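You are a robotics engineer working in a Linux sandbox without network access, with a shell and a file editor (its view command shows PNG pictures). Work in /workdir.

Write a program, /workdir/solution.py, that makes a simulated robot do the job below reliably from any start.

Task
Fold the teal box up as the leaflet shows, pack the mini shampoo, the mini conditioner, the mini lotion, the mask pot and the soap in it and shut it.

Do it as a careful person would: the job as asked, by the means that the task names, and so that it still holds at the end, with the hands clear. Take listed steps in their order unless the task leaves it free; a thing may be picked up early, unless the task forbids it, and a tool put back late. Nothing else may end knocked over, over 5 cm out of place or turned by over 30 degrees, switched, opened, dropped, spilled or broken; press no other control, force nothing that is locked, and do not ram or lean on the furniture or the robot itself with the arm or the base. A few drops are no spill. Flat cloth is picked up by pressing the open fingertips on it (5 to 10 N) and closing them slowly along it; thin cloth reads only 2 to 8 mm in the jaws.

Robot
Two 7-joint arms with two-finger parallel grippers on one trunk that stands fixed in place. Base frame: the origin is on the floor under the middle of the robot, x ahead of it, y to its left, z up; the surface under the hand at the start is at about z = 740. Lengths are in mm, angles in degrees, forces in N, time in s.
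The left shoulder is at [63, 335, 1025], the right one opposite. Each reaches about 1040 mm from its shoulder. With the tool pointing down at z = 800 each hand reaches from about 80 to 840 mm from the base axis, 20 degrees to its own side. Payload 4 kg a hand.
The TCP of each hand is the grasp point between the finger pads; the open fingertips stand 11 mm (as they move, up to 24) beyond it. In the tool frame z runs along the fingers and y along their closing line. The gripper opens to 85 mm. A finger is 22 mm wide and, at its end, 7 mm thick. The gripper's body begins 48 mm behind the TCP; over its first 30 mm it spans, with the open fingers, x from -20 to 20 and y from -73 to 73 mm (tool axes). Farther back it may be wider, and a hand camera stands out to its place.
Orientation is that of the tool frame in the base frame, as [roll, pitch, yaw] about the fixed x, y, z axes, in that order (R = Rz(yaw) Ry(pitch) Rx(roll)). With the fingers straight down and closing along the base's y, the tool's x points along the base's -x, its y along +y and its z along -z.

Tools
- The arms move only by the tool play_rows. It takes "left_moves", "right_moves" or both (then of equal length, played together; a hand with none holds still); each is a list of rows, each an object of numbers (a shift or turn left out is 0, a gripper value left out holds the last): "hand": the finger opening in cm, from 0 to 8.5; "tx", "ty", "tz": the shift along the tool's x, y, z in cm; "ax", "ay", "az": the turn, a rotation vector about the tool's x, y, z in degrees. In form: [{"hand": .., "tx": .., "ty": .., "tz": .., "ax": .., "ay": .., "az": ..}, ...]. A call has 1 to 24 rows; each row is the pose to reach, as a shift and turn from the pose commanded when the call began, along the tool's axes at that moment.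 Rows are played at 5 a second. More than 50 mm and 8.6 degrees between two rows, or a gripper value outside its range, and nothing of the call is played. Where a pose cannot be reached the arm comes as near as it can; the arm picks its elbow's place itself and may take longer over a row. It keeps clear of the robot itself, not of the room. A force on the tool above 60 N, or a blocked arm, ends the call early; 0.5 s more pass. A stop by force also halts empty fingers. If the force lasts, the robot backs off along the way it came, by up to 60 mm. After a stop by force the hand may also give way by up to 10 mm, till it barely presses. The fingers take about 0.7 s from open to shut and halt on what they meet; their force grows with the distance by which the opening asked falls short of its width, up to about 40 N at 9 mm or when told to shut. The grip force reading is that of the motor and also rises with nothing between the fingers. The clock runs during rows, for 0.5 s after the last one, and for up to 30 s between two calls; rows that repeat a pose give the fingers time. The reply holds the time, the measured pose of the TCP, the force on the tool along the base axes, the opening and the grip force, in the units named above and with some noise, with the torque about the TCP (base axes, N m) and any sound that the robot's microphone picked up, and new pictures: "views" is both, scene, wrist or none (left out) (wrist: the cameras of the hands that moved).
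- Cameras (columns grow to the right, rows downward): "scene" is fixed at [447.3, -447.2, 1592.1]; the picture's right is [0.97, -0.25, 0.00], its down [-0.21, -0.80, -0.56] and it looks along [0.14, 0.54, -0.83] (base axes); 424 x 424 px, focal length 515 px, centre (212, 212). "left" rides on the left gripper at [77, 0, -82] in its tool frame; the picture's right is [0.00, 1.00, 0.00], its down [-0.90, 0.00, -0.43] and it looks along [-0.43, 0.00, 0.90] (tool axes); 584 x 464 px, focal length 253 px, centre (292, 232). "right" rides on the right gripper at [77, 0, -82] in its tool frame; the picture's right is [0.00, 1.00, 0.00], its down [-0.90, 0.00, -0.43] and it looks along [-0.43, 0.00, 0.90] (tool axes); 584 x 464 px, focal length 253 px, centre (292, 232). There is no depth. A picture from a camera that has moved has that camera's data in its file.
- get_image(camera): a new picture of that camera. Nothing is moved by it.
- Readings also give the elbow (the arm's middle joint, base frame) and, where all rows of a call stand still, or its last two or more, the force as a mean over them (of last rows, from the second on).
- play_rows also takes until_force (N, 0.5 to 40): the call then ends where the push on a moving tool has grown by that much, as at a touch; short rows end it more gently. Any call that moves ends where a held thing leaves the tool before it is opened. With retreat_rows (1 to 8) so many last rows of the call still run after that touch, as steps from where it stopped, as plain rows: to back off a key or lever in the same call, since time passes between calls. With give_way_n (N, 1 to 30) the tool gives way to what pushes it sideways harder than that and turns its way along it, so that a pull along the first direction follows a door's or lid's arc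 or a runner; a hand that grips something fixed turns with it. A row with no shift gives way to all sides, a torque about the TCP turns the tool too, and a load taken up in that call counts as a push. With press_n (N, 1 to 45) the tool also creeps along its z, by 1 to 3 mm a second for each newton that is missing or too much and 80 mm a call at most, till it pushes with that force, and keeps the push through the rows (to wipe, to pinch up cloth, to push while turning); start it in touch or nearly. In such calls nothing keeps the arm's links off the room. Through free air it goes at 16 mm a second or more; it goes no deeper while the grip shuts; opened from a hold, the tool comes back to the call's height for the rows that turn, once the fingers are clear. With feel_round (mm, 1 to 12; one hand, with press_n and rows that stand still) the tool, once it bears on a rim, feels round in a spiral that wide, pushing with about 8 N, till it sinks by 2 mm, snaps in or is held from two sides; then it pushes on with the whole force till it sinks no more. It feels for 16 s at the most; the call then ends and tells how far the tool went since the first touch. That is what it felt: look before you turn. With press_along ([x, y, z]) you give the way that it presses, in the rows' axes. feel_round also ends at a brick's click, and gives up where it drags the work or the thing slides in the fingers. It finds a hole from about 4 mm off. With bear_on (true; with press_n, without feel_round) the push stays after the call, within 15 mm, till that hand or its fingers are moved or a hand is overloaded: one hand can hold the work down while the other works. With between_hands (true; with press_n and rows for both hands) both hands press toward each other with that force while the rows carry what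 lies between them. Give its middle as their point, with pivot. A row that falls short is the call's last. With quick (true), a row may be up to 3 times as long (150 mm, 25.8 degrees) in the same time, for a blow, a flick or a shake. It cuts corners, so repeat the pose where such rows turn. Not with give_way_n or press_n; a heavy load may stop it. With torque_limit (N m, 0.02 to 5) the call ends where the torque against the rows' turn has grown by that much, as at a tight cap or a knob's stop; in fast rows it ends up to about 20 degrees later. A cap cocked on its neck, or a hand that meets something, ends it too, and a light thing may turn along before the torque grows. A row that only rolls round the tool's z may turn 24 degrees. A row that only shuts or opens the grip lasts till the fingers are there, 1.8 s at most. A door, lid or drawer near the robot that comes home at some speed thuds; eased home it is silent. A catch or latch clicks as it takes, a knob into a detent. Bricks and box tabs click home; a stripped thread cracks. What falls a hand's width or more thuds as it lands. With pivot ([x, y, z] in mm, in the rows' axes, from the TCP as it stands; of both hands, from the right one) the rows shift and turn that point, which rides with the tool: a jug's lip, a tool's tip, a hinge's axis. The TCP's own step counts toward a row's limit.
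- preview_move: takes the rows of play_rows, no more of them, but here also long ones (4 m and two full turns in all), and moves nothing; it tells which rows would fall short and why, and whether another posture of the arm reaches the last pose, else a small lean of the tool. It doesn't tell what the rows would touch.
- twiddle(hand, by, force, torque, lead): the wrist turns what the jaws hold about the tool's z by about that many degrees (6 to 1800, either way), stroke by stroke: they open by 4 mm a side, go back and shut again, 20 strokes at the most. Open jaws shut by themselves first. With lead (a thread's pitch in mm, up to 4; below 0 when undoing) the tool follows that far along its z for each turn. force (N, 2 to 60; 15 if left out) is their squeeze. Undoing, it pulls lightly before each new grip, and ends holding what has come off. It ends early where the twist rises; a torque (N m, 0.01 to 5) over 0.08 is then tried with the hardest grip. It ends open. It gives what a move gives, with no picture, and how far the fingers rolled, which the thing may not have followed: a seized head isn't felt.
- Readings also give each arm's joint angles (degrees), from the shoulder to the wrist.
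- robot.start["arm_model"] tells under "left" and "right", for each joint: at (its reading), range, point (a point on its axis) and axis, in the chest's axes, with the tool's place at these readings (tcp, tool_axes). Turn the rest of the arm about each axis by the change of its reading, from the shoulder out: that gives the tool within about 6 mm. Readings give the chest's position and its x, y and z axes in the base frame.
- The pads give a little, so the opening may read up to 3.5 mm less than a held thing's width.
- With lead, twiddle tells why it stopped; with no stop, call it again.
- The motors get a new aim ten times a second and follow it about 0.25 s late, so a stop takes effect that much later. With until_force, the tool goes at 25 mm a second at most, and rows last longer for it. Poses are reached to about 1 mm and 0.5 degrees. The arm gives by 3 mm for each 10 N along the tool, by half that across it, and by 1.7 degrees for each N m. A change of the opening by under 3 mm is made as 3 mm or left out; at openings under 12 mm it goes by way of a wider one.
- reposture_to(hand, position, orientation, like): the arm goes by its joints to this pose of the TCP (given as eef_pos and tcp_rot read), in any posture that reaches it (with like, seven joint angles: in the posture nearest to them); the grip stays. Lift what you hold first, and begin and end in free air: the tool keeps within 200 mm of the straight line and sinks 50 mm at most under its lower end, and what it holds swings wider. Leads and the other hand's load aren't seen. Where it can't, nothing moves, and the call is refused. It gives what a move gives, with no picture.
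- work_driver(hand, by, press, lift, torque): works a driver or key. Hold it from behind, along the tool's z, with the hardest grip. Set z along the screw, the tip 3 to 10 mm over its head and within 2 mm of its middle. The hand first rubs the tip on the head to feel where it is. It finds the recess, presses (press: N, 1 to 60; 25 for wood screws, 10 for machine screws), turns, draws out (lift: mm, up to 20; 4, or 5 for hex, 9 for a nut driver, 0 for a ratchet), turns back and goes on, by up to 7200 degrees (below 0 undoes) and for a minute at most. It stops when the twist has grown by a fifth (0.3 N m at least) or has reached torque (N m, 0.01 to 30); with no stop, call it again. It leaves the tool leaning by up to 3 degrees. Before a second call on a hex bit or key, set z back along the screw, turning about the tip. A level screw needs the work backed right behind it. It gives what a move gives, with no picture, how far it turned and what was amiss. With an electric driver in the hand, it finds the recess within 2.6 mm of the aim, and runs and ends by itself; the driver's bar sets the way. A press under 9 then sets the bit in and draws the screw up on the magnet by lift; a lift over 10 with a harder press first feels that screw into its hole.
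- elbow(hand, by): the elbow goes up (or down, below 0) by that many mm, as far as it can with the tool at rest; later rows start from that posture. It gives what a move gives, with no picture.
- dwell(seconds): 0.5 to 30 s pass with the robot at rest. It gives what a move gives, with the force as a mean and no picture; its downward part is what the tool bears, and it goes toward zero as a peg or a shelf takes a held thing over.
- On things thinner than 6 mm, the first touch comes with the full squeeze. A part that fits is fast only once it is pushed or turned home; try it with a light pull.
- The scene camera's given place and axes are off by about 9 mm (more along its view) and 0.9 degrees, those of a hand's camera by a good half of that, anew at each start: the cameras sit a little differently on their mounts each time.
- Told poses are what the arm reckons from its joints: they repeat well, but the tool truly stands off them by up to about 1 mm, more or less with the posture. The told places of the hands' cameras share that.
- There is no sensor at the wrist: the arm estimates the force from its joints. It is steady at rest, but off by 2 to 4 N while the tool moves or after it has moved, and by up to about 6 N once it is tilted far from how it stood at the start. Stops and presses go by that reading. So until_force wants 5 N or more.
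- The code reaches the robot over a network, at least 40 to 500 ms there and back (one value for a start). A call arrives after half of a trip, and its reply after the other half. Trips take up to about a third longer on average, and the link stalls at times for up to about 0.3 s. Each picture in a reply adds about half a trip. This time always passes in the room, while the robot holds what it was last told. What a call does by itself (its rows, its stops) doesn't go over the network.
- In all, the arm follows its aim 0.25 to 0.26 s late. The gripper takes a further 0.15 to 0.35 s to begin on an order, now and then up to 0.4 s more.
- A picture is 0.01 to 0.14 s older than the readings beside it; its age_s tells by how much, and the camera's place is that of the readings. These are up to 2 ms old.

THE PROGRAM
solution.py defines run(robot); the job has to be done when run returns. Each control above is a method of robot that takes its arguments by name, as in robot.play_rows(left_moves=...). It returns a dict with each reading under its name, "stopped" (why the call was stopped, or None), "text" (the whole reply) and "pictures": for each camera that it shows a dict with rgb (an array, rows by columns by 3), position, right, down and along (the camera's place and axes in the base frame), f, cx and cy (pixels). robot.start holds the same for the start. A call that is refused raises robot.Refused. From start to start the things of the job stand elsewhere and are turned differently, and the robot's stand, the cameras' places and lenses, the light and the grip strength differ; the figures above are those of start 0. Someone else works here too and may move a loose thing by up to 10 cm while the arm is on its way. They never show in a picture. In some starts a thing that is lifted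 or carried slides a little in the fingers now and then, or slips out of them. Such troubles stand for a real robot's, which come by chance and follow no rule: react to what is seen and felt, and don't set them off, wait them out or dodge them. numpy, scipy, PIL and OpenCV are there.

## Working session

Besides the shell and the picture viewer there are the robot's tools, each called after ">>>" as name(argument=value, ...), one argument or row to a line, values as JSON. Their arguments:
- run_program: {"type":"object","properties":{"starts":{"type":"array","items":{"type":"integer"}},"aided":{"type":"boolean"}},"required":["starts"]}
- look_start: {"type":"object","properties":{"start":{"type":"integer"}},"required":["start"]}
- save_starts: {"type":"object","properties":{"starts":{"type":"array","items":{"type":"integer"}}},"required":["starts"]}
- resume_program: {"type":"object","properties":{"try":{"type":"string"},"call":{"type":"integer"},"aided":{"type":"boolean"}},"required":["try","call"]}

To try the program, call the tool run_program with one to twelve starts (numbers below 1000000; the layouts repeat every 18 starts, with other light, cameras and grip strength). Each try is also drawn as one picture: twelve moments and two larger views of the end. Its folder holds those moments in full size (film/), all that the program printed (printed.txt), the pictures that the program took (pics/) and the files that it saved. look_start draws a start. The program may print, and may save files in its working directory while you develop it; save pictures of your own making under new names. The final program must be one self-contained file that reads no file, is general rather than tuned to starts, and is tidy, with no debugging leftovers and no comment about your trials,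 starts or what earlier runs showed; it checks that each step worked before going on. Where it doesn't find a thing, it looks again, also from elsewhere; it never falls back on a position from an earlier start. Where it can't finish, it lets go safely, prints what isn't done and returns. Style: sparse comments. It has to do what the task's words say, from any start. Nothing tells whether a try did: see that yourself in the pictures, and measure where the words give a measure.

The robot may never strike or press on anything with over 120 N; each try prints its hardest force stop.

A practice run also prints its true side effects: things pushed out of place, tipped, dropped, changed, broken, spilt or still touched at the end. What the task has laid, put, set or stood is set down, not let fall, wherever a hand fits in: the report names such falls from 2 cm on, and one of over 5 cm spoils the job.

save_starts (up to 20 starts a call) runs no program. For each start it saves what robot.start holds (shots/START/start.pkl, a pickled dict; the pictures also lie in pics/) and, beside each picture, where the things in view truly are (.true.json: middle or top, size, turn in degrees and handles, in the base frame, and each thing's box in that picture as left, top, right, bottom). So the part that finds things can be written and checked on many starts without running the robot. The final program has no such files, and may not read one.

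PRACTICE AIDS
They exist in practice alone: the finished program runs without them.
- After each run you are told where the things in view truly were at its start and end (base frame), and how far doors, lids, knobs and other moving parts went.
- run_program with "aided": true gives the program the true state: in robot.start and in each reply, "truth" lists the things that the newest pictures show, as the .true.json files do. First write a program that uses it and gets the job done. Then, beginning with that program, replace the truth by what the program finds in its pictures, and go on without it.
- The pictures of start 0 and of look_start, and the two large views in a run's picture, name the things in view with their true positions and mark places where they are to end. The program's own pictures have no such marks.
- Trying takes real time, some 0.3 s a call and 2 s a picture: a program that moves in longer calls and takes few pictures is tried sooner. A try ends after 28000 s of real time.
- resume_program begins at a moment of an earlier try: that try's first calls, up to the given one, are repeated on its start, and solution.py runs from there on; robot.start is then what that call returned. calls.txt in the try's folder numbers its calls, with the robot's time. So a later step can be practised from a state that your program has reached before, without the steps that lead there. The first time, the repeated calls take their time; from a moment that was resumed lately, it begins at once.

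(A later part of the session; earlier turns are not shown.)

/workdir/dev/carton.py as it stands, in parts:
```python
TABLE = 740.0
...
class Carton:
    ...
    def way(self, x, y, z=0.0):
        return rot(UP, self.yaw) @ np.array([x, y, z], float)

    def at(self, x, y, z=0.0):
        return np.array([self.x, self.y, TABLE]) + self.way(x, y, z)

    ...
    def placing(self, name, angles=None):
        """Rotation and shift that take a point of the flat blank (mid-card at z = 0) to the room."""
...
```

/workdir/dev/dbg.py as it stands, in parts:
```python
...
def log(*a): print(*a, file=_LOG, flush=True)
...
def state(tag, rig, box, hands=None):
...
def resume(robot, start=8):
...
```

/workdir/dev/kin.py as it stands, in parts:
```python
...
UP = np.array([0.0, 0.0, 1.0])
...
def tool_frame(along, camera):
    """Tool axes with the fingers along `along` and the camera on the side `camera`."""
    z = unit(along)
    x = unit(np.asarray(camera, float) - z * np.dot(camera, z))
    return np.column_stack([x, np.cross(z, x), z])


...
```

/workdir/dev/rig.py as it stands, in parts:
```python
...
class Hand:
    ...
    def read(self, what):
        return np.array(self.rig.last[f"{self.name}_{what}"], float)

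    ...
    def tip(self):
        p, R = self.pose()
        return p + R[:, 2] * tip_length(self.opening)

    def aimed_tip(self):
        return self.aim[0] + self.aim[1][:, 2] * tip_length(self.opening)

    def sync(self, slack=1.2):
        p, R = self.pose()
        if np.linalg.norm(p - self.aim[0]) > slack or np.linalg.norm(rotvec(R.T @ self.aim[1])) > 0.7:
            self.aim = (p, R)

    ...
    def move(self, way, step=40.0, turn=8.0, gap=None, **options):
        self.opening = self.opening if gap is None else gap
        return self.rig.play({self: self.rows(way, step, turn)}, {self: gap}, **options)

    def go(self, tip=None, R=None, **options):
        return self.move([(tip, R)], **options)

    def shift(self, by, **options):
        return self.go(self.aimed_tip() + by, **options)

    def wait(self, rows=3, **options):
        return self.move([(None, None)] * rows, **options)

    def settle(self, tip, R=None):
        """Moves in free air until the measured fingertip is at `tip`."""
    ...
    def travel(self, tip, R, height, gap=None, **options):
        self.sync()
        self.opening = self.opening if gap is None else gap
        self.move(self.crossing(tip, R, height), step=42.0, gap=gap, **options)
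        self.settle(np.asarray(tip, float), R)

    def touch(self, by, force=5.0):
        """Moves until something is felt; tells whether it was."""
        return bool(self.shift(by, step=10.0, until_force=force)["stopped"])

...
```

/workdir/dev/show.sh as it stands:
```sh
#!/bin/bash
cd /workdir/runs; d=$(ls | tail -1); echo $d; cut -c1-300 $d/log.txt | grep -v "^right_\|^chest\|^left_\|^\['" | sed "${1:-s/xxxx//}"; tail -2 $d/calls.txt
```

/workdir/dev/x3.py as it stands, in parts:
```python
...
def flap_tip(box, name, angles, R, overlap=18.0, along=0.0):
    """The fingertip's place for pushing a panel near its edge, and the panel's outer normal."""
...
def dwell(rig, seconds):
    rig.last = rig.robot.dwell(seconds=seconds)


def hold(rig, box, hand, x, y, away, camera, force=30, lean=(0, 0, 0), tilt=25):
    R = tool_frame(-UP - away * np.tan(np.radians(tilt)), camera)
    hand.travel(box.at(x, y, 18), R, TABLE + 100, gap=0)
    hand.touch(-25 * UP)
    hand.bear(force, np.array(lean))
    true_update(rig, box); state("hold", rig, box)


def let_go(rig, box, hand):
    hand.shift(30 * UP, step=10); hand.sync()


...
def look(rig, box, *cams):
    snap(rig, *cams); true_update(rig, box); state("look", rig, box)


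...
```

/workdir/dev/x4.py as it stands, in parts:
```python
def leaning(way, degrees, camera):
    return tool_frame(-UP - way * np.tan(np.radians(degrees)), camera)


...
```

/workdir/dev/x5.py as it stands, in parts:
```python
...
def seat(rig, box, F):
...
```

>>> resume_program(
  try="037_start8",
  call=160,
  aided=true,
)

```text
start 8: the program ran to its end; ended at 287 s after 20 calls; force stops 0; side effects: gift pack is still touched; gift pack inner is still touched; picture: runs/038_start8/film.png
truly, at the start (base frame, mm): teal box middle [466.0, 74.0, 741.0], turned 177.0 degrees; mini shampoo middle [488.0, 313.0, 750.0], turned 100.0 degrees; teal box inside top [466.0, 72.0, 743.0], turned 177.0 degrees; mini conditioner middle [642.0, 406.0, 750.0], turned 118.0 degrees; mini lotion middle [642.0, -330.0, 750.0], turned 2.0 degrees; mask pot middle [451.0, 391.0, 751.0], turned 144.0 degrees; soap middle [347.0, -370.0, 750.0], turned -76.0 degrees; teal box left lid wing middle [587.0, -135.0, 741.0], turned to 0.0 degrees (shut 90.0, open 0.0); teal box lid middle [456.0, -125.0, 741.0], turned to 0.0 degrees (shut 90.0, open 0.0); teal box lid flap middle [451.0, -218.0, 741.0], turned to 0.0 degrees (shut 90.0, open 0.0); teal box inner wall middle [474.0, 233.0, 741.0], turned to -0.0 degrees (shut 90.0, open 0.0); teal box back wall middle [461.0, -29.0, 741.0], turned to -0.0 degrees (shut 90.0, open 0.0); teal box left back ear middle [603.0, -35.0, 741.0], turned to 0.0 degrees (shut 90.0, open 0.0); teal box wall top middle [473.0, 205.0, 741.0], turned to -0.0 degrees (shut 90.0, open 0.0); teal box front wall middle [471.0, 176.0, 741.0], turned to -0.0 degrees (shut 90.0, open 0.0); teal box right front ear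 middle [329.0, 183.0, 741.0], turned to -0.0 degrees (shut 90.0, open 0.0)
truly, at the end (base frame, mm): teal box middle [459.0, 72.0, 741.0], turned 178.0 degrees; mini shampoo middle [488.0, 313.0, 750.0], turned 100.0 degrees; teal box inside top [459.0, 71.0, 743.0], turned 178.0 degrees; mini conditioner middle [642.0, 406.0, 750.0], turned 118.0 degrees; mask pot middle [451.0, 391.0, 751.0], turned 144.0 degrees; soap middle [347.0, -370.0, 750.0], turned -76.0 degrees; teal box inner wall middle [463.0, 162.0, 798.0], turned to 39.8 degrees (shut 90.0, open 0.0); teal box wall top middle [464.0, 184.0, 781.0], turned to 62.5 degrees (shut 90.0, open 0.0); teal box back wall middle [455.0, -30.0, 741.0], turned to 0.2 degrees (shut 90.0, open 0.0); teal box front wall middle [463.0, 167.0, 760.0], turned to 44.8 degrees (shut 90.0, open 0.0); teal box left back ear middle [548.0, -4.0, 770.0], turned to 90.5 degrees (shut 90.0, open 0.0); teal box right back ear middle [366.0, 3.0, 769.0], turned to 90.4 degrees (shut 90.0, open 0.0); teal box right front ear middle [373.0, 150.0, 769.0], turned to 87.3 degrees (shut 90.0, open 0.0); teal box left front ear middle [553.0, 144.0, 771.0], turned to 86.4 degrees (shut 90.0, open 0.0); teal box left side middle [579.0, 67.0, 767.0], turned to 82.7 degrees (shut 90.0, open 0.0); teal box right side middle [341.0, 77.0, 767.0], turned to 85.0 degrees (shut 90.0, open 0.0)
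truly, parts that move: teal box left lid wing turns from 90 (shut) to 0 (open) degrees: 0 at the start, 0 to 0 on the way, 0 at the end; teal box lid turns from 90 (shut) to 0 (open) degrees: 0 at the start, -0.1 to 0 on the way, -0.1 at the end; teal box lid flap turns from 90 (shut) to 0 (open) degrees: 0 at the start, 0 to 0 on the way, 0 at the end; teal box inner wall turns from 90 (shut) to 0 (open) degrees: -0 at the start, -0 to 68.2 on the way, 39.8 at the end; teal box back wall turns from 90 (shut) to 0 (open) degrees: -0 at the start, -0 to 0.2 on the way, 0.2 at the end; teal box left back ear turns from 90 (shut) to 0 (open) degrees: 0 at the start, -17.5 to 156.7 on the way, 90.5 at the end; teal box wall top turns from 90 (shut) to 0 (open) degrees: -0 at the start, -0 to 97.9 on the way, 62.5 at the end; teal box front wall turns from 90 (shut) to 0 (open) degrees: -0 at the start, -0.1 to 90.5 on the way, 44.8 at the end
```

```bash
/workdir/dev/show.sh 's/\(lbe\|rbe\)=[0-9]* //g'
```

```text
038_start8
resume           t=266 box=[459.0, 72.0, 741.0],178.0,0 fw=90 iw=43 ls=90 rs=90 wt=96 |l [ -0.8 -63.2  27. ] F[-0.9 -6.7  5.9] |r [-1.7 25.1  8.1] F[ 1.5  3.6 35.2]
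(-63, 19, 31)    t=268 box=[459.0, 72.0, 741.0],178.0,0 fw=90 iw=46 ls=90 rs=90 wt=97 |l [  0.5 -62.   17.8] F[ 0.9 -2.8  4.9] |r [-1.8 25.1  8.1] F[ 1.3  3.5 35.3]
   gap 33.6 5.4 None
(-64, 13, 30)    t=269 box=[459.0, 72.0, 741.0],178.0,0 fw=90 iw=51 ls=90 rs=90 wt=98 |l [  0.3 -62.9  14. ] F[ 1.3 -4.3  8.4] |r [-1.8 25.1  8.1] F[ 1.1  3.4 35. ]
   gap 32.1 5.1 None
(-64.5, 8, 29)   t=271 box=[459.0, 72.0, 741.0],178.0,0 fw=90 iw=60 ls=90 rs=90 wt=97 |l [  0.3 -65.1   7.6] F[-1.7 -6.2  6.4] |r [-1.8 25.1  8.1] F[ 1.4  3.5 34.7]
   gap 27.6 15.2 None
(-68, 8, 22)     t=273 box=[459.0, 72.0, 741.0],178.0,0 fw=89 iw=62 ls=90 rs=90 wt=97 |l [  0.5 -65.8   6.6] F[-2.  -2.9  4.2] |r [-1.8 25.1  8.1] F[ 1.4  3.4 35.1]
   gap 26.5 10.9 None
(-73, 8, 12)     t=274 box=[459.0, 72.0, 741.0],178.0,0 fw=89 iw=66 ls=90 rs=90 wt=95 |l [  0.5 -66.5   6.3] F[-1.9  4.2  3.5] |r [-1.8 25.1  8.1] F[ 1.3  3.2 35.2]
   gap 25.6 17.1 None
(-73, 8, 0)      t=275 box=[459.0, 72.0, 741.0],178.0,0 fw=89 iw=67 ls=90 rs=90 wt=94 |l [  0.5 -66.6   6.5] F[-1.7  3.9  4.1] |r [-1.8 25.1  8.1] F[ 1.1  3.1 35. ]
   gap 25.2 16.6 None
dwelt            t=277 box=[459.0, 72.0, 741.0],178.0,0 fw=89 iw=68 ls=90 rs=90 wt=93 |l [  0.4 -66.8   6.6] F[-1.5  3.6  2.6] |r [-1.8 25.1  8.1] F[ 1.3  3.1 35. ]
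open             t=279 box=[459.0, 72.0, 741.0],178.0,0 fw=88 iw=56 ls=89 rs=90 wt=92 |l [  1.6 -69.   11.9] F[-0.   0.2  1.4] |r [-1.8 25.   8.1] F[ 1.3  3.1 35. ]
up               t=280 box=[459.0, 72.0, 741.0],178.0,0 fw=52 iw=37 ls=83 rs=85 wt=57 |l [  0.7 -70.3 111.2] F[-0.4 -0.9 -1.9] |r [-1.8 25.   8.1] F[ 1.2  3.3 35.2]
touch            t=283 box=[459.0, 72.0, 741.0],178.0,0 fw=39 iw=40 ls=83 rs=85 wt=73 |l [  0.4 -74.8  59.4] F[ 1.4 -3.3  1.1]
seat             t=285 box=[459.0, 72.0, 741.0],178.0,0 fw=36 iw=44 ls=88 rs=89 wt=81 |l [  0.2 -72.8  52.1] F[11.3 -7.5 42.1]
STOP stopped in row 1 (left hand): the held thing left the tool; the commanded pose is now the measured one
None
look             t=286 box=[459.0, 72.0, 741.0],178.0,0 fw=44 iw=40 lfe=86 ls=83 rfe=87 rs=85 wt=62 |l [  0.1 -72.6  71.5] F[ 0.7 -0.2  0. ] |r [-1.9 25.   8.1] F[ 1.1  3.2 35. ]
179 286.3 s get_image
180 286.4 s get_image
```

```bash
cd /workdir/dev; awk '$2>184 && $2<203' ../runs/037_start8/calls.txt; cat > x7.py <<'E'


def crease_inner(rig, box, F, K, force=28):
    out = box.way(0, -1)
    R = tool_frame(-UP, box.way(-1, 0))
    edge = box.at(0, -182.7)
    F.travel(edge + out * 14 + 8 * UP, R, TABLE + 90, gap=0)
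    F.touch(-15 * UP)
    p = edge + out * 6; p[2] = F.tip()[2]
    F.go(p, step=4)
    F.wait(5, press_n=force, press_along=list(R.T @ -out)); state("pressed", rig, box)
    p = F.aimed_tip()
    for a, push, down, s in ((8, 28, 0, 0), (16, 28, 0, 0), (24, 28, 4, 0), (32, 26, 9, 1), (40, 22, 11, 4), (50, 18, 12, 6), (60, 14, 13, 6), (70, 11, 13, 6), (80, 8, 12, 6), (90, 6, 10, 6), (100, 5, 8, 7)):
        t = np.radians(a)
        F.go(p - out * (48.2 * (1 - np.cos(t)) + (push - force) / 1.8) + UP * (48.2 * np.sin(t) + 1.5 * (a > 10) - s - down / 3.3), step=3.5); state("lift %d" % a, rig, box, [F])
    F.shift(out * 30, step=10); F.sync(); state("free", rig, box, [F])
    name = "inner wall"
    for t in (70, 85, 100, 115, 130, 145):
        p, n = flap_tip(box, name, {name: t - 5, "wall top": 5, "front wall": 0}, R, overlap=14)
        F.go(p - n * 2, step=8); state("fold %d" % t, rig, box, [F])
    dwell(rig, 4); state("dwelt", rig, box, [F])
    F.move([(flap_tip(box, name, {name: t, "wall top": 5, "front wall": 0}, R, overlap=14)[0], None) for t in (130, 115, 100, 85, 70)], step=12)
    F.shift(out * 20); F.sync(); state("free", rig, box, [F])


def raise_front(rig, box, F, K):
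    out = box.way(0, -1)
    R = tool_frame(-UP, out)
    edge = box.at(0, -136)
    F.travel(edge + out * 22 + 8 * UP, R, TABLE + 70, gap=0)
    F.touch(-15 * UP)
    p = edge + out * 12; p[2] = F.tip()[2]
    F.go(p, step=4)
    F.wait(5, press_n=24, press_along=list(R.T @ -out)); state("pressed", rig, box)
    p = F.aimed_tip()
    for a, push in ((8, 24), (16, 24), (24, 22), (32, 18), (40, 15), (50, 12), (60, 10), (70, 9)):
        t = np.radians(a)
        F.go(p - out * (58 * (1 - np.cos(t)) + (push - 24) / 1.8) + UP * (58 * np.sin(t) - max(a - 30, 0) * 0.4), step=3.5); state("lift %d" % a, rig, box, [F])
    F.shift(out * 30, step=10); F.sync(); state("free", rig, box, [F])
    for t in (50, 65, 80, 90, 97):
        F.go(box.at(0, -78 - 11 - 52 * np.cos(np.radians(t)) + 3, 32), step=8); state("fold %d" % t, rig, box, [F])
    dwell(rig, 3)
    F.shift(out * 55, step=12); F.sync(); state("free", rig, box, [F])
    look(rig, box, "left", "right", "scene")
E
cat > r.py <<'E'


def run(robot):
    rig, box = resume(robot)
    F, K = rig.left, rig.right
    crease_inner(rig, box, F, K)
    look(rig, box, "left", "right")
    raise_front(rig, box, F, K)
E
./mk.sh kin.py rig.py carton.py dbg.py x3.py x4.py x5.py x6.py x7.py r.py
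```

```text
96 184.8 s play_rows
97 186.6 s play_rows
98 186.7 s get_image
99 186.9 s get_image
100 188.2 s play_rows
101 192.0 s play_rows
102 193.4 s play_rows
103 194.9 s play_rows
104 196.0 s play_rows
105 197.4 s play_rows
106 198.7 s play_rows
107 199.9 s play_rows
108 201.3 s play_rows
109 202.8 s play_rows
```

>>> resume_program(
  try="037_start8",
  call=104,
  aided=true,
)

```text
start 8: the program ran to its end; ended at 259 s after 54 calls; force stops 0; side effects: gift pack is still touched; picture: runs/039_start8/film.png
truly, at the start (base frame, mm): teal box middle [466.0, 74.0, 741.0], turned 177.0 degrees; mini shampoo middle [488.0, 313.0, 750.0], turned 100.0 degrees; teal box inside top [466.0, 72.0, 743.0], turned 177.0 degrees; mini conditioner middle [642.0, 406.0, 750.0], turned 118.0 degrees; mini lotion middle [642.0, -330.0, 750.0], turned 2.0 degrees; mask pot middle [451.0, 391.0, 751.0], turned 144.0 degrees; soap middle [347.0, -370.0, 750.0], turned -76.0 degrees; teal box left lid wing middle [587.0, -135.0, 741.0], turned to 0.0 degrees (shut 90.0, open 0.0); teal box lid middle [456.0, -125.0, 741.0], turned to 0.0 degrees (shut 90.0, open 0.0); teal box lid flap middle [451.0, -218.0, 741.0], turned to 0.0 degrees (shut 90.0, open 0.0); teal box inner wall middle [474.0, 233.0, 741.0], turned to -0.0 degrees (shut 90.0, open 0.0); teal box back wall middle [461.0, -29.0, 741.0], turned to -0.0 degrees (shut 90.0, open 0.0); teal box left back ear middle [603.0, -35.0, 741.0], turned to 0.0 degrees (shut 90.0, open 0.0); teal box wall top middle [473.0, 205.0, 741.0], turned to -0.0 degrees (shut 90.0, open 0.0); teal box front wall middle [471.0, 176.0, 741.0], turned to -0.0 degrees (shut 90.0, open 0.0); teal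 box right front ear middle [329.0, 183.0, 741.0], turned to -0.0 degrees (shut 90.0, open 0.0)
truly, at the end (base frame, mm): teal box middle [461.0, 70.0, 741.0], turned 178.0 degrees; mini shampoo middle [488.0, 313.0, 750.0], turned 100.0 degrees; teal box inside top [461.0, 68.0, 743.0], turned 178.0 degrees; mini conditioner middle [642.0, 406.0, 750.0], turned 118.0 degrees; mask pot middle [451.0, 391.0, 751.0], turned 144.0 degrees; soap middle [347.0, -370.0, 750.0], turned -76.0 degrees; teal box wall top middle [465.0, 181.0, 784.0], turned to 0.8 degrees (shut 90.0, open 0.0); teal box inner wall middle [464.0, 167.0, 806.0], turned to 78.4 degrees (shut 90.0, open 0.0); teal box front wall middle [464.0, 163.0, 762.0], turned to 51.2 degrees (shut 90.0, open 0.0); teal box back wall middle [457.0, -32.0, 741.0], turned to 0.1 degrees (shut 90.0, open 0.0); teal box right front ear middle [372.0, 148.0, 771.0], turned to 87.3 degrees (shut 90.0, open 0.0); teal box left back ear middle [551.0, -6.0, 772.0], turned to 90.5 degrees (shut 90.0, open 0.0); teal box right back ear middle [366.0, 1.0, 771.0], turned to 90.4 degrees (shut 90.0, open 0.0); teal box left front ear middle [556.0, 142.0, 772.0], turned to 86.4 degrees (shut 90.0, open 0.0); teal box left side middle [582.0, 65.0, 767.0], turned to 79.2 degrees (shut 90.0, open 0.0); teal box right side middle [340.0, 75.0, 767.0], turned to 81.5 degrees (shut 90.0, open 0.0)
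truly, parts that move: teal box left lid wing turns from 90 (shut) to 0 (open) degrees: 0 at the start, 0 to 0 on the way, 0 at the end; teal box lid turns from 90 (shut) to 0 (open) degrees: 0 at the start, -0.1 to 0 on the way, -0 at the end; teal box lid flap turns from 90 (shut) to 0 (open) degrees: 0 at the start, 0 to 0 on the way, 0 at the end; teal box inner wall turns from 90 (shut) to 0 (open) degrees: -0 at the start, -0 to 136.4 on the way, 78.4 at the end; teal box back wall turns from 90 (shut) to 0 (open) degrees: -0 at the start, -0 to 0.1 on the way, 0.1 at the end; teal box left back ear turns from 90 (shut) to 0 (open) degrees: 0 at the start, -17.5 to 156.7 on the way, 90.5 at the end; teal box wall top turns from 90 (shut) to 0 (open) degrees: -0 at the start, -0.2 to 14.8 on the way, 0.8 at the end; teal box front wall turns from 90 (shut) to 0 (open) degrees: -0 at the start, -0.2 to 92.9 on the way, 51.2 at the end
```

```bash
/workdir/dev/show.sh 's/\(lbe\|rbe\)=[0-9]* //g'
```

```text
039_start8
resume           t=197 box=[460.0, 73.0, 741.0],178.0,0 lfe=86 ls=80 rfe=87 rs=82 |l [  -1.3 -201.4  149.8] F[2.  0.4 0. ] |r [-1.4 -1.4  8.1] F[ 0.8  5.8 38.3]
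pressed          t=203 box=[460.0, 70.0, 741.0],178.0,0 lfe=86 ls=80 rs=82 |l [   0.1 -185.1    0.1] F[  0.3 -23.2   1.5] |r [-2.2  0.3  8.3] F[ 1.4  8.4 38.5]
lift 8           t=204 box=[460.0, 70.0, 741.0],178.0,0 iw=4 lfe=86 ls=80 rs=82 wt=4 |l [   0.1 -184.5    7. ] F[ -0.7 -22.2   0.6]
lift 16          t=206 box=[460.0, 70.0, 741.0],178.0,0 iw=9 lfe=86 ls=80 rs=82 wt=9 |l [   0.  -182.2   15.7] F[ -0.9 -20.8   2.4]
lift 24          t=206 box=[460.0, 70.0, 741.0],178.0,0 iw=13 lfe=86 ls=80 rs=82 wt=12 |l [  -0.2 -180.    21.4] F[  0.7 -21.7   4.2]
lift 32          t=208 box=[460.0, 70.0, 741.0],178.0,0 iw=16 lfe=86 ls=80 rs=82 wt=15 |l [   0.1 -177.9   26.3] F[  0.5 -20.9   5.9]
lift 40          t=208 box=[460.0, 70.0, 741.0],178.0,0 iw=19 lfe=86 ls=80 rs=82 wt=15 |l [   0.  -176.    28.5] F[  0.9 -21.5   7.3]
lift 50          t=209 box=[460.0, 70.0, 741.0],178.0,0 iw=27 lfe=86 ls=80 rs=82 wt=15 |l [  -0.1 -172.3   33.7] F[  2.  -21.4  11.4]
lift 60          t=210 box=[460.0, 70.0, 741.0],178.0,0 iw=42 lfe=86 ls=80 rs=82 wt=12 |l [  -0.1 -165.2   40. ] F[  3.6 -16.3  12.7]
lift 70          t=211 box=[460.0, 70.0, 741.0],178.0,0 iw=57 lfe=86 ls=80 rs=82 wt=8 |l [   0.1 -156.5   44.7] F[  4.4 -13.8  16.1]
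lift 80          t=212 box=[460.0, 70.0, 741.0],178.0,0 iw=70 lfe=86 ls=80 rs=82 wt=7 |l [  -0.2 -147.2   47.8] F[ 3.9 -8.9 16.4]
lift 90          t=214 box=[460.0, 70.0, 741.0],178.0,0 iw=85 lfe=86 ls=80 rfe=87 wt=6 |l [   0.  -136.8   49.2] F[ 4.6 -5.7 14.8]
lift 100         t=215 box=[460.0, 70.0, 741.0],178.0,0 iw=97 lfe=86 ls=80 rfe=87 wt=5 |l [  -0.2 -127.    48.3] F[ 3.8 -1.3 13.2]
free             t=216 box=[460.0, 70.0, 741.0],178.0,0 iw=66 lfe=86 ls=80 rs=82 wt=2 |l [  -0.3 -158.    41.9] F[ 1.3 -0.7  3.3]
fold 70          t=217 box=[460.0, 70.0, 741.0],178.0,0 iw=58 lfe=86 ls=80 rs=82 |l [  -0.2 -166.1   37.9] F[ 2.4 -8.3 13. ]
fold 85          t=218 box=[460.0, 70.0, 741.0],178.0,0 iw=74 lfe=86 ls=80 rs=82 |l [  -0.1 -154.    42.9] F[ 4.2 -9.1 19.5]
fold 100         t=219 box=[460.0, 70.0, 741.0],178.0,0 iw=91 lfe=86 ls=80 rfe=87 |l [  -0.2 -139.2   44.5] F[ 3.8 -2.8 21.7]
fold 115         t=220 box=[460.0, 70.0, 741.0],178.0,0 iw=108 lfe=86 ls=80 rfe=87 wt=1 |l [  -0.4 -124.4   42.4] F[ 4.5  0.3 20.4]
fold 130         t=221 box=[460.0, 70.0, 741.0],178.0,0 iw=124 lfe=86 ls=80 rfe=87 wt=6 |l [  -0.6 -115.7   31.8] F[-1.3 -2.4  3.5]
fold 145         t=222 box=[460.0, 70.0, 741.0],178.0,0 fw=1 iw=136 lfe=86 ls=80 rfe=87 wt=9 |l [   0.  -110.4   22.5] F[-0.4 -6.4  1. ]
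dwelt            t=227 box=[460.0, 70.0, 741.0],178.0,0 fw=1 iw=136 lfe=86 ls=80 rfe=87 wt=9 |l [   0.  -110.3   22.4] F[-0.4 -6.   0.8]
free             t=230 box=[460.0, 70.0, 741.0],178.0,0 iw=78 lfe=86 ls=80 rs=82 wt=1 |l [   1.  -180.4   32.4] F[0.9 1.2 0.5]
look             t=230 box=[460.0, 70.0, 741.0],178.0,0 iw=78 lfe=86 ls=80 rs=82 wt=1 |l [   1.1 -183.4   32.4] F[0.9 1.2 0.5] |r [-2.5 -2.6  8.3] F[ 1.1  9.  40.2]
pressed          t=238 box=[460.0, 70.0, 741.0],178.0,0 iw=94 lfe=86 ls=80 rfe=87 wt=2 |l [   0.4 -147.4    0.4] F[  1.3 -23.    4.7] |r [-2.6 -2.8  8.3] F[ 1.   8.9 39.8]
lift 8           t=239 box=[460.0, 70.0, 741.0],178.0,0 fw=7 iw=94 lfe=86 ls=80 rfe=87 wt=2 |l [   0.2 -146.5    7. ] F[ -0.  -21.9  -0.3]
lift 16          t=240 box=[460.0, 70.0, 741.0],178.0,0 fw=15 iw=94 lfe=86 ls=80 rfe=87 wt=3 |l [   0.3 -144.6   15.2] F[  1.8 -22.    2.4]
lift 24          t=241 box=[461.0, 70.0, 741.0],178.0,0 fw=24 iw=90 lfe=86 ls=80 rfe=87 wt=3 |l [   0.3 -141.3   24.4] F[  4.7 -19.9   5.5]
lift 32          t=242 box=[461.0, 70.0, 741.0],178.0,0 fw=32 iw=84 lfe=86 ls=80 rfe=87 wt=3 |l [   0.3 -137.4   30.9] F[  6.1 -15.4   4.7]
lift 40          t=243 box=[461.0, 70.0, 741.0],178.0,0 fw=37 iw=82 lfe=86 ls=80 rfe=87 wt=3 |l [   0.2 -134.8   35.1] F[  4.  -17.3   6.1]
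lift 50          t=244 box=[461.0, 70.0, 741.0],178.0,0 fw=54 iw=79 lfe=86 ls=80 rfe=87 wt=2 |l [   0.1 -122.6   37.1] F[ 1.7 -6.5  3.3]
lift 60          t=246 box=[461.0, 70.0, 741.0],178.0,0 fw=62 iw=79 lfe=86 ls=80 rfe=87 wt=2 |l [   0.6 -115.8   39.5] F[ 1.1 -5.5  3.1]
lift 70          t=247 box=[461.0, 70.0, 741.0],178.0,0 fw=73 iw=79 lfe=86 ls=80 rfe=87 wt=2 |l [   0.1 -105.7   39.8] F[ 2.1 -3.2  0.8]
free             t=248 box=[461.0, 70.0, 741.0],178.0,0 fw=39 iw=79 lfe=86 ls=80 rfe=87 wt=2 |l [  -0.7 -133.7   39.1] F[ 1.3  0.5 -0.6]
fold 50          t=249 box=[461.0, 70.0, 741.0],178.0,0 fw=41 iw=79 lfe=86 ls=80 rfe=87 wt=2 |l [  -0.4 -132.4   38.5] F[  4.8 -19.3  15.4]
fold 65          t=250 box=[461.0, 70.0, 741.0],178.0,0 fw=69 iw=78 lfe=86 ls=80 rfe=87 wt=1 |l [   0.7 -110.3   31. ] F[ 2.6 -2.7  0.1]
fold 80          t=251 box=[461.0, 70.0, 741.0],178.0,0 fw=82 iw=78 lfe=88 ls=80 rfe=88 wt=1 |l [  0.1 -97.2  32. ] F[ 1.5 -3.4 -1. ]
fold 90          t=252 box=[461.0, 70.0, 741.0],178.0,0 fw=90 iw=78 lfe=90 ls=80 rfe=90 wt=1 |l [  0.1 -89.5  31.9] F[ 0.3 -4.8  0.6]
fold 97          t=253 box=[461.0, 70.0, 741.0],178.0,0 fw=93 iw=78 lfe=105 ls=80 rfe=111 wt=1 |l [  0.3 -88.1  32. ] F[  1.6 -12.6   3.6]
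free             t=258 box=[461.0, 70.0, 741.0],178.0,0 fw=51 iw=78 lfe=86 ls=79 rfe=87 wt=1 |l [   1.2 -134.4   31.6] F[ 2.  -0.4 -1.4]
look             t=258 box=[461.0, 70.0, 741.0],178.0,0 fw=51 iw=78 lfe=86 ls=79 rfe=87 rs=82 wt=1 |l [   2.2 -134.4   31.6] F[ 2.  -0.4 -1.4] |r [-1.6 -2.2  7.9] F[ 0.8  9.  40. ]
157 258.5 s get_image
158 258.6 s get_image
```

```bash
cd /workdir/dev; cat >> x7.py <<'E'


def cage(rig, box, F, K):
    out = box.way(0, -1)
    let_go(rig, box, K)
    hold(rig, box, K, 0, 25, -out, -out, 35, tilt=30)
    def place(fw, a, tilt, gap):
        Rp, t = box.placing("front wall", {"front wall": fw})
        across = out * np.cos(np.radians(tilt)) - UP * np.sin(np.radians(tilt))
        return Rp @ [0, -76.5 - a, -1.5] + t - across * gap / 2, leaning(out, tilt, box.way(-1, 0))
    p, R = place(45, 62, 45, 44)
    F.travel(p - R[:, 2] * 14, R, TABLE + 90, gap=44); state("near", rig, box)
    for s in ((45, 62, 45, 44), (53, 52, 45, 44), (60, 44, 45, 44), (75, 42, 42, 44), (87, 39, 30, 44), (88, 38, 20, 44), (88, 37, 11, 41), (88, 30, 0, 36), (88, 17, 0, 30), (88, 8, 0, 25), (88, 7, 0, 18)):
        F.move([place(*s)], step=8, turn=4, gap=s[3]); state(str(s), rig, box); log("   gap", F.read("finger_gap"), F.read("grip_force"), rig.last.get("heard"))
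    F.move([(box.at(0, -73, 9), None)] * 4, gap=0); state("pinch", rig, box); log("   gap", F.read("finger_gap"), F.read("grip_force"), rig.last.get("heard"))
    dwell(rig, 2); state("dwelt", rig, box)
    F.move([(box.at(0, -73, 12), None)] * 4, gap=40); state("open", rig, box)
    F.shift(70 * UP); state("up", rig, box)
E
cat > r.py <<'E'


def run(robot):
    rig, box = resume(robot)
    F, K = rig.left, rig.right
    cage(rig, box, F, K)
    seat(rig, box, F)
    look(rig, box, "left", "right", "scene")
E
./mk.sh kin.py rig.py carton.py dbg.py x3.py x4.py x5.py x6.py x7.py r.py
```

```text
(no output)
```

>>> resume_program(
  try="039_start8",
  call=158,
  aided=true,
)

```text
start 8: the program ran to its end; ended at 298 s after 32 calls; force stops 0; side effects: gift pack is still touched; picture: runs/040_start8/film.png
truly, at the start (base frame, mm): teal box middle [466.0, 74.0, 741.0], turned 177.0 degrees; mini shampoo middle [488.0, 313.0, 750.0], turned 100.0 degrees; teal box inside top [466.0, 72.0, 743.0], turned 177.0 degrees; mini conditioner middle [642.0, 406.0, 750.0], turned 118.0 degrees; mini lotion middle [642.0, -330.0, 750.0], turned 2.0 degrees; mask pot middle [451.0, 391.0, 751.0], turned 144.0 degrees; soap middle [347.0, -370.0, 750.0], turned -76.0 degrees; teal box left lid wing middle [587.0, -135.0, 741.0], turned to 0.0 degrees (shut 90.0, open 0.0); teal box lid middle [456.0, -125.0, 741.0], turned to 0.0 degrees (shut 90.0, open 0.0); teal box lid flap middle [451.0, -218.0, 741.0], turned to 0.0 degrees (shut 90.0, open 0.0); teal box inner wall middle [474.0, 233.0, 741.0], turned to -0.0 degrees (shut 90.0, open 0.0); teal box back wall middle [461.0, -29.0, 741.0], turned to -0.0 degrees (shut 90.0, open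 0.0); teal box left back ear middle [603.0, -35.0, 741.0], turned to 0.0 degrees (shut 90.0, open 0.0); teal box wall top middle [473.0, 205.0, 741.0], turned to -0.0 degrees (shut 90.0, open 0.0); teal box front wall middle [471.0, 176.0, 741.0], turned to -0.0 degrees (shut 90.0, open 0.0); teal box right front ear middle [329.0, 183.0, 741.0], turned to -0.0 degrees (shut 90.0, open 0.0)
truly, at the end (base frame, mm): teal box middle [460.0, 71.0, 741.0], turned 178.0 degrees; mini shampoo middle [488.0, 313.0, 750.0], turned 100.0 degrees; teal box inside top [460.0, 69.0, 743.0], turned 178.0 degrees; mini conditioner middle [642.0, 406.0, 750.0], turned 118.0 degrees; mask pot middle [451.0, 391.0, 751.0], turned 144.0 degrees; soap middle [347.0, -370.0, 750.0], turned -76.0 degrees; teal box inner wall middle [463.0, 157.0, 796.0], turned to 79.3 degrees (shut 90.0, open 0.0); teal box wall top middle [464.0, 180.0, 785.0], turned to 29.9 degrees (shut 90.0, open 0.0); teal box back wall middle [456.0, -31.0, 741.0], turned to 0.1 degrees (shut 90.0, open 0.0); teal box front wall middle [464.0, 164.0, 762.0], turned to 51.4 degrees (shut 90.0, open 0.0); teal box left back ear middle [549.0, -5.0, 770.0], turned to 90.5 degrees (shut 90.0, open 0.0); teal box right back ear middle [367.0, 2.0, 769.0], turned to 90.3 degrees (shut 90.0, open 0.0); teal box right front ear middle [374.0, 149.0, 769.0], turned to 87.3 degrees (shut 90.0, open 0.0); teal box left front ear middle [554.0, 143.0, 771.0], turned to 86.4 degrees (shut 90.0, open 0.0); teal box left side middle [580.0, 66.0, 767.0], turned to 82.7 degrees (shut 90.0, open 0.0); teal box right side middle [342.0, 76.0, 767.0], turned to 85.0 degrees (shut 90.0, open 0.0)
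truly, parts that move: teal box left lid wing turns from 90 (shut) to 0 (open) degrees: 0 at the start, 0 to 0 on the way, 0 at the end; teal box lid turns from 90 (shut) to 0 (open) degrees: 0 at the start, 0 to 0 on the way, 0 at the end; teal box lid flap turns from 90 (shut) to 0 (open) degrees: 0 at the start, 0 to 0 on the way, 0 at the end; teal box inner wall turns from 90 (shut) to 0 (open) degrees: -0 at the start, -0 to 136.4 on the way, 79.3 at the end; teal box back wall turns from 90 (shut) to 0 (open) degrees: -0 at the start, -0 to 0.1 on the way, 0.1 at the end; teal box left back ear turns from 90 (shut) to 0 (open) degrees: 0 at the start, 0 to 90.6 on the way, 90.5 at the end; teal box wall top turns from 90 (shut) to 0 (open) degrees: -0 at the start, -0.2 to 58.7 on the way, 29.9 at the end; teal box front wall turns from 90 (shut) to 0 (open) degrees: -0 at the start, -0.2 to 92.9 on the way, 51.4 at the end
```

```bash
/workdir/dev/show.sh 's/\(lbe\|rbe\)=[0-9]* //g'
```

```text
040_start8
resume           t=260 box=[461.0, 70.0, 741.0],178.0,0 fw=51 iw=78 lfe=86 ls=79 rfe=87 rs=82 wt=1 |l [   1.7 -134.8   31.8] F[ 2.2 -0.4 -1.5] |r [-1.6 -2.3  8.1] F[ 0.8  8.7 39.6]
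hold             t=267 box=[460.0, 71.0, 741.0],178.0,0 fw=51 iw=78 lfe=86 ls=79 rfe=87 rs=82 wt=1 |l [   0.6 -134.2   31.7] F[ 2.3 -0.4 -1.7] |r [-1.8 25.9  8.4] F[ 0.5  1.8 33.1]
near             t=271 box=[460.0, 71.0, 741.0],178.0,0 fw=51 iw=78 lfe=86 ls=79 rfe=87 rs=82 wt=1 |l [  -0.2 -115.1   69.4] F[-0.5 -1.3  0.7] |r [-1.8 25.8  8.4] F[ 0.5  2.2 35.1]
(45, 62, 45, 44) t=272 box=[460.0, 71.0, 741.0],178.0,0 fw=51 iw=78 lfe=86 ls=79 rfe=87 rs=82 wt=1 |l [   0.3 -106.5   60. ] F[-0.5 -2.5  0.4] |r [-1.8 25.8  8.4] F[ 0.6  2.  34.8]
   gap 43.5 0.0 None
(53, 52, 45, 44) t=273 box=[460.0, 71.0, 741.0],178.0,0 fw=59 iw=84 lfe=86 ls=79 rfe=87 rs=82 wt=1 |l [ -0.1 -93.3  58.1] F[ 2.4 -2.8  1.2] |r [-1.8 25.8  8.4] F[ 0.6  1.9 34.7]
   gap 43.5 0.2 None
(60, 44, 45, 44) t=274 box=[460.0, 71.0, 741.0],178.0,0 fw=64 iw=89 lfe=86 ls=79 rfe=87 rs=82 wt=2 |l [ -0.4 -84.7  54.2] F[ 1.6 -2.9  0.2] |r [-1.8 25.8  8.4] F[ 0.6  2.1 34.9]
   gap 43.5 0.3 None
(75, 42, 42, 44) t=275 box=[460.0, 71.0, 741.0],178.0,0 fw=73 iw=84 lfe=86 ls=79 rfe=87 rs=82 wt=2 |l [  0.  -73.3  57. ] F[ 1.  -3.7 -0.8] |r [-1.8 25.8  8.4] F[ 0.9  2.3 34.9]
   gap 44.0 1.3 None
(87, 39, 30, 44) t=276 box=[460.0, 71.0, 741.0],178.0,0 fw=85 iw=89 lfe=88 ls=79 rfe=88 rs=82 wt=2 |l [ -0.6 -62.3  51.3] F[-0.5 -2.3  1.1] |r [-1.8 25.8  8.4] F[ 0.8  1.8 34. ]
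   gap 44.0 1.4 None
(88, 38, 20, 44) t=278 box=[460.0, 71.0, 741.0],178.0,0 fw=88 iw=96 lfe=90 ls=79 rfe=89 rs=82 wt=3 |l [  0.5 -58.7  47.3] F[ 1.5 -2.2  3.4] |r [-1.8 25.8  8.4] F[ 0.6  1.6 34. ]
   gap 44.0 0.6 None
STOP stopped in row 3 (left hand): the held thing left the tool; the commanded pose is now the measured one
(88, 37, 11, 41) t=280 box=[460.0, 71.0, 741.0],178.0,0 fw=88 iw=105 lfe=89 ls=81 rfe=89 rs=82 wt=4 |l [  0.  -59.5  44.2] F[-0.9 -2.6  0.6] |r [-1.9 25.8  8.4] F[ 0.5  2.  34.8]
   gap 40.7 1.4 None
(88, 30, 0, 36)  t=282 box=[460.0, 71.0, 741.0],178.0,0 fw=90 iw=114 lfe=91 ls=83 rfe=91 rs=83 wt=10 |l [ -0.4 -59.8  36.7] F[ 3.4 -1.5 10. ] |r [-2.  25.8  8.4] F[ 0.4  1.7 34.5]
   gap 38.4 3.8 None
(88, 17, 0, 30)  t=283 box=[460.0, 71.0, 741.0],178.0,0 fw=90 iw=116 lfe=91 ls=84 rfe=91 rs=84 wt=16 |l [ -0.5 -61.9  32.9] F[ 7.3 -3.  27.1] |r [-2.  25.8  8.4] F[ 0.   1.6 34. ]
   gap 34.4 10.4 None
(88, 8, 0, 25)   t=284 box=[460.0, 71.0, 741.0],178.0,0 fw=90 iw=116 lfe=90 ls=85 rfe=90 rs=85 wt=31 |l [ -2.3 -64.4  22.4] F[ 3.5 -3.3 24.7] |r [-2.  25.8  8.4] F[ 0.1  1.3 33.7]
   gap 28.8 11.8 None
(88, 7, 0, 18)   t=285 box=[460.0, 71.0, 741.0],178.0,0 fw=90 iw=117 lfe=90 ls=86 rfe=90 rs=86 wt=38 |l [ -2.5 -66.6  18.1] F[ 3.5  0.3 17.2] |r [-2.  25.8  8.4] F[ 0.1  1.5 34.3]
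   gap 24.8 17.2 None
pinch            t=287 box=[460.0, 71.0, 741.0],178.0,0 fw=91 iw=122 lfe=90 ls=88 rfe=90 rs=88 wt=55 |l [ -2.5 -73.6  12.5] F[ 1.3 -2.5  7.3] |r [-2.  25.8  8.4] F[ 0.5  1.9 34.5]
   gap 10.4 11.3 None
dwelt            t=290 box=[460.0, 71.0, 741.0],178.0,0 fw=90 iw=121 lfe=90 ls=88 rfe=90 rs=88 wt=59 |l [ -2.4 -74.1  12.1] F[-0.  -2.5  5.9] |r [-2.  25.8  8.4] F[ 0.5  1.8 34.6]
open             t=291 box=[460.0, 71.0, 741.0],178.0,0 fw=89 iw=114 lfe=90 ls=88 rfe=90 rs=88 wt=43 |l [  0.1 -72.7  11.6] F[1.3 0.4 0.6] |r [-2.  25.7  8.4] F[ 0.5  1.7 34.6]
up               t=292 box=[460.0, 71.0, 741.0],178.0,0 fw=51 iw=79 lfe=86 ls=83 rfe=87 rs=85 wt=29 |l [  0.1 -73.4  81.4] F[-0.9  2.4 -1.2] |r [-2.  25.7  8.4] F[ 0.5  1.8 34.7]
touch            t=295 box=[460.0, 71.0, 741.0],178.0,0 fw=51 iw=84 lfe=86 ls=83 rfe=87 rs=85 wt=30 |l [  0.4 -72.9  60.8] F[0.6 1.2 0.2]
seat             t=297 box=[460.0, 71.0, 741.0],178.0,0 fw=52 iw=91 lfe=94 ls=90 rfe=94 rs=90 wt=32 |l [ -1.  -70.9  53. ] F[ 9.  -3.5 41.8]
look             t=298 box=[460.0, 71.0, 741.0],178.0,0 fw=51 iw=79 lfe=86 ls=83 rfe=87 rs=85 wt=30 |l [  0.2 -72.9  71.3] F[-1.3  1.3 -1.4] |r [-2.1 25.7  8.4] F[ 0.5  1.3 34.4]
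189 298.2 s get_image
190 298.4 s get_image
```

```bash
cd /workdir/dev; awk '$2>211 && $2<218' ../runs/039_start8/calls.txt; python3 - <<'E'
s=open('x7.py').read()
s=s.replace('''    p, R = place(45, 62, 45, 44)
    F.travel(p - R[:, 2] * 14, R, TABLE + 90, gap=44); state("near", rig, box)
    for s in ((45, 62, 45, 44), (53, 52, 45, 44),''','''    p, R = place(45, 62, 45, 44)
    F.travel(box.at(0, -140, 72), R, TABLE + 72, gap=44); state("near", rig, box)
    F.go(box.at(0, -118, 68), step=8); state("near", rig, box)
    for s in ((45, 62, 45, 44), (53, 52, 45, 44),''')
s=s.replace('''    edge = box.at(0, -136)
    F.travel(edge + out * 22 + 8 * UP, R, TABLE + 70, gap=0)
    F.touch(-15 * UP)
    p = edge + out * 12; p[2] = F.tip()[2]
    F.go(p, step=4)''','''    edge = box.at(0, -136)
    F.travel(edge + out * 52 + 8 * UP, R, TABLE + 70, gap=0)
    F.touch(-15 * UP)
    p = edge + out * 12; p[2] = F.tip()[2]
    F.go(p, step=6)''')
s=s.replace('''    F.shift(out * 30, step=10); F.sync(); state("free", rig, box, [F])
    for t in (50, 65, 80, 90, 97):
        F.go(box.at(0, -78 - 11 - 52 * np.cos(np.radians(t)) + 3, 32), step=8); state("fold %d" % t, rig, box, [F])''','''    F.shift(out * 40, step=10); F.sync(); state("free", rig, box, [F])
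    F.settle(box.at(0, -146, 32))
    for y in (-120, -105, -95, -90):
        F.go(box.at(0, y, 32), step=8); state("fold %d" % y, rig, box, [F])''')
open('x7.py','w').write(s)
E
cat > r.py <<'E'


def run(robot):
    rig, box = resume(robot)
    F, K = rig.left, rig.right
    out = box.way(0, -1)
    F.shift(out * 25 + UP * 10, step=8); F.shift(out * 40); F.sync(); state("free", rig, box)
    raise_front(rig, box, F, K)
    cage(rig, box, F, K)
    seat(rig, box, F)
    look(rig, box, "left", "right", "scene")
E
./mk.sh kin.py rig.py carton.py dbg.py x3.py x4.py x5.py x6.py x7.py r.py
```

```text
120 211.4 s play_rows
121 212.5 s play_rows
122 213.7 s play_rows
123 214.9 s play_rows
124 216.2 s play_rows
125 217.3 s play_rows
```

>>> resume_program(
  try="039_start8",
  call=123,
  aided=true,
)

```text
start 8: the program ran to its end; ended at 286 s after 58 calls; force stops 0; side effects: gift pack is still touched; gift pack inner is still touched; picture: runs/041_start8/film.png
truly, at the start (base frame, mm): teal box middle [466.0, 74.0, 741.0], turned 177.0 degrees; mini shampoo middle [488.0, 313.0, 750.0], turned 100.0 degrees; teal box inside top [466.0, 72.0, 743.0], turned 177.0 degrees; mini conditioner middle [642.0, 406.0, 750.0], turned 118.0 degrees; mini lotion middle [642.0, -330.0, 750.0], turned 2.0 degrees; mask pot middle [451.0, 391.0, 751.0], turned 144.0 degrees; soap middle [347.0, -370.0, 750.0], turned -76.0 degrees; teal box left lid wing middle [587.0, -135.0, 741.0], turned to 0.0 degrees (shut 90.0, open 0.0); teal box lid middle [456.0, -125.0, 741.0], turned to 0.0 degrees (shut 90.0, open 0.0); teal box lid flap middle [451.0, -218.0, 741.0], turned to 0.0 degrees (shut 90.0, open 0.0); teal box inner wall middle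 [474.0, 233.0, 741.0], turned to -0.0 degrees (shut 90.0, open 0.0); teal box back wall middle [461.0, -29.0, 741.0], turned to -0.0 degrees (shut 90.0, open 0.0); teal box left back ear middle [603.0, -35.0, 741.0], turned to 0.0 degrees (shut 90.0, open 0.0); teal box wall top middle [473.0, 205.0, 741.0], turned to -0.0 degrees (shut 90.0, open 0.0); teal box front wall middle [471.0, 176.0, 741.0], turned to -0.0 degrees (shut 90.0, open 0.0); teal box right front ear middle [329.0, 183.0, 741.0], turned to -0.0 degrees (shut 90.0, open 0.0)
truly, at the end (base frame, mm): teal box middle [460.0, 71.0, 741.0], turned 178.0 degrees; mini shampoo middle [488.0, 313.0, 750.0], turned 100.0 degrees; teal box inside top [460.0, 69.0, 743.0], turned 178.0 degrees; mini conditioner middle [642.0, 406.0, 750.0], turned 118.0 degrees; mask pot middle [451.0, 391.0, 751.0], turned 144.0 degrees; soap middle [347.0, -370.0, 750.0], turned -76.0 degrees; teal box inner wall middle [463.0, 158.0, 800.0], turned to 70.3 degrees (shut 90.0, open 0.0); teal box wall top middle [464.0, 180.0, 785.0], turned to 29.4 degrees (shut 90.0, open 0.0); teal box back wall middle [456.0, -31.0, 741.0], turned to 0.1 degrees (shut 90.0, open 0.0); teal box front wall middle [464.0, 163.0, 762.0], turned to 52.0 degrees (shut 90.0, open 0.0); teal box left back ear middle [549.0, -5.0, 770.0], turned to 90.5 degrees (shut 90.0, open 0.0); teal box right back ear middle [367.0, 2.0, 769.0], turned to 90.3 degrees (shut 90.0, open 0.0); teal box right front ear middle [373.0, 149.0, 769.0], turned to 87.3 degrees (shut 90.0, open 0.0); teal box left front ear middle [554.0, 143.0, 771.0], turned to 86.4 degrees (shut 90.0, open 0.0); teal box left side middle [580.0, 66.0, 767.0], turned to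 82.7 degrees (shut 90.0, open 0.0); teal box right side middle [341.0, 76.0, 767.0], turned to 85.0 degrees (shut 90.0, open 0.0)
truly, parts that move: teal box left lid wing turns from 90 (shut) to 0 (open) degrees: 0 at the start, 0 to 0 on the way, 0 at the end; teal box lid turns from 90 (shut) to 0 (open) degrees: 0 at the start, -0.1 to 0 on the way, -0.1 at the end; teal box lid flap turns from 90 (shut) to 0 (open) degrees: 0 at the start, 0 to 0 on the way, 0 at the end; teal box inner wall turns from 90 (shut) to 0 (open) degrees: -0 at the start, -0 to 120.4 on the way, 70.3 at the end; teal box back wall turns from 90 (shut) to 0 (open) degrees: -0 at the start, -0 to 0.1 on the way, 0.1 at the end; teal box left back ear turns from 90 (shut) to 0 (open) degrees: 0 at the start, 0 to 90.6 on the way, 90.5 at the end; teal box wall top turns from 90 (shut) to 0 (open) degrees: -0 at the start, -0 to 59.1 on the way, 29.4 at the end; teal box front wall turns from 90 (shut) to 0 (open) degrees: -0 at the start, -0.2 to 90.6 on the way, 52 at the end
```

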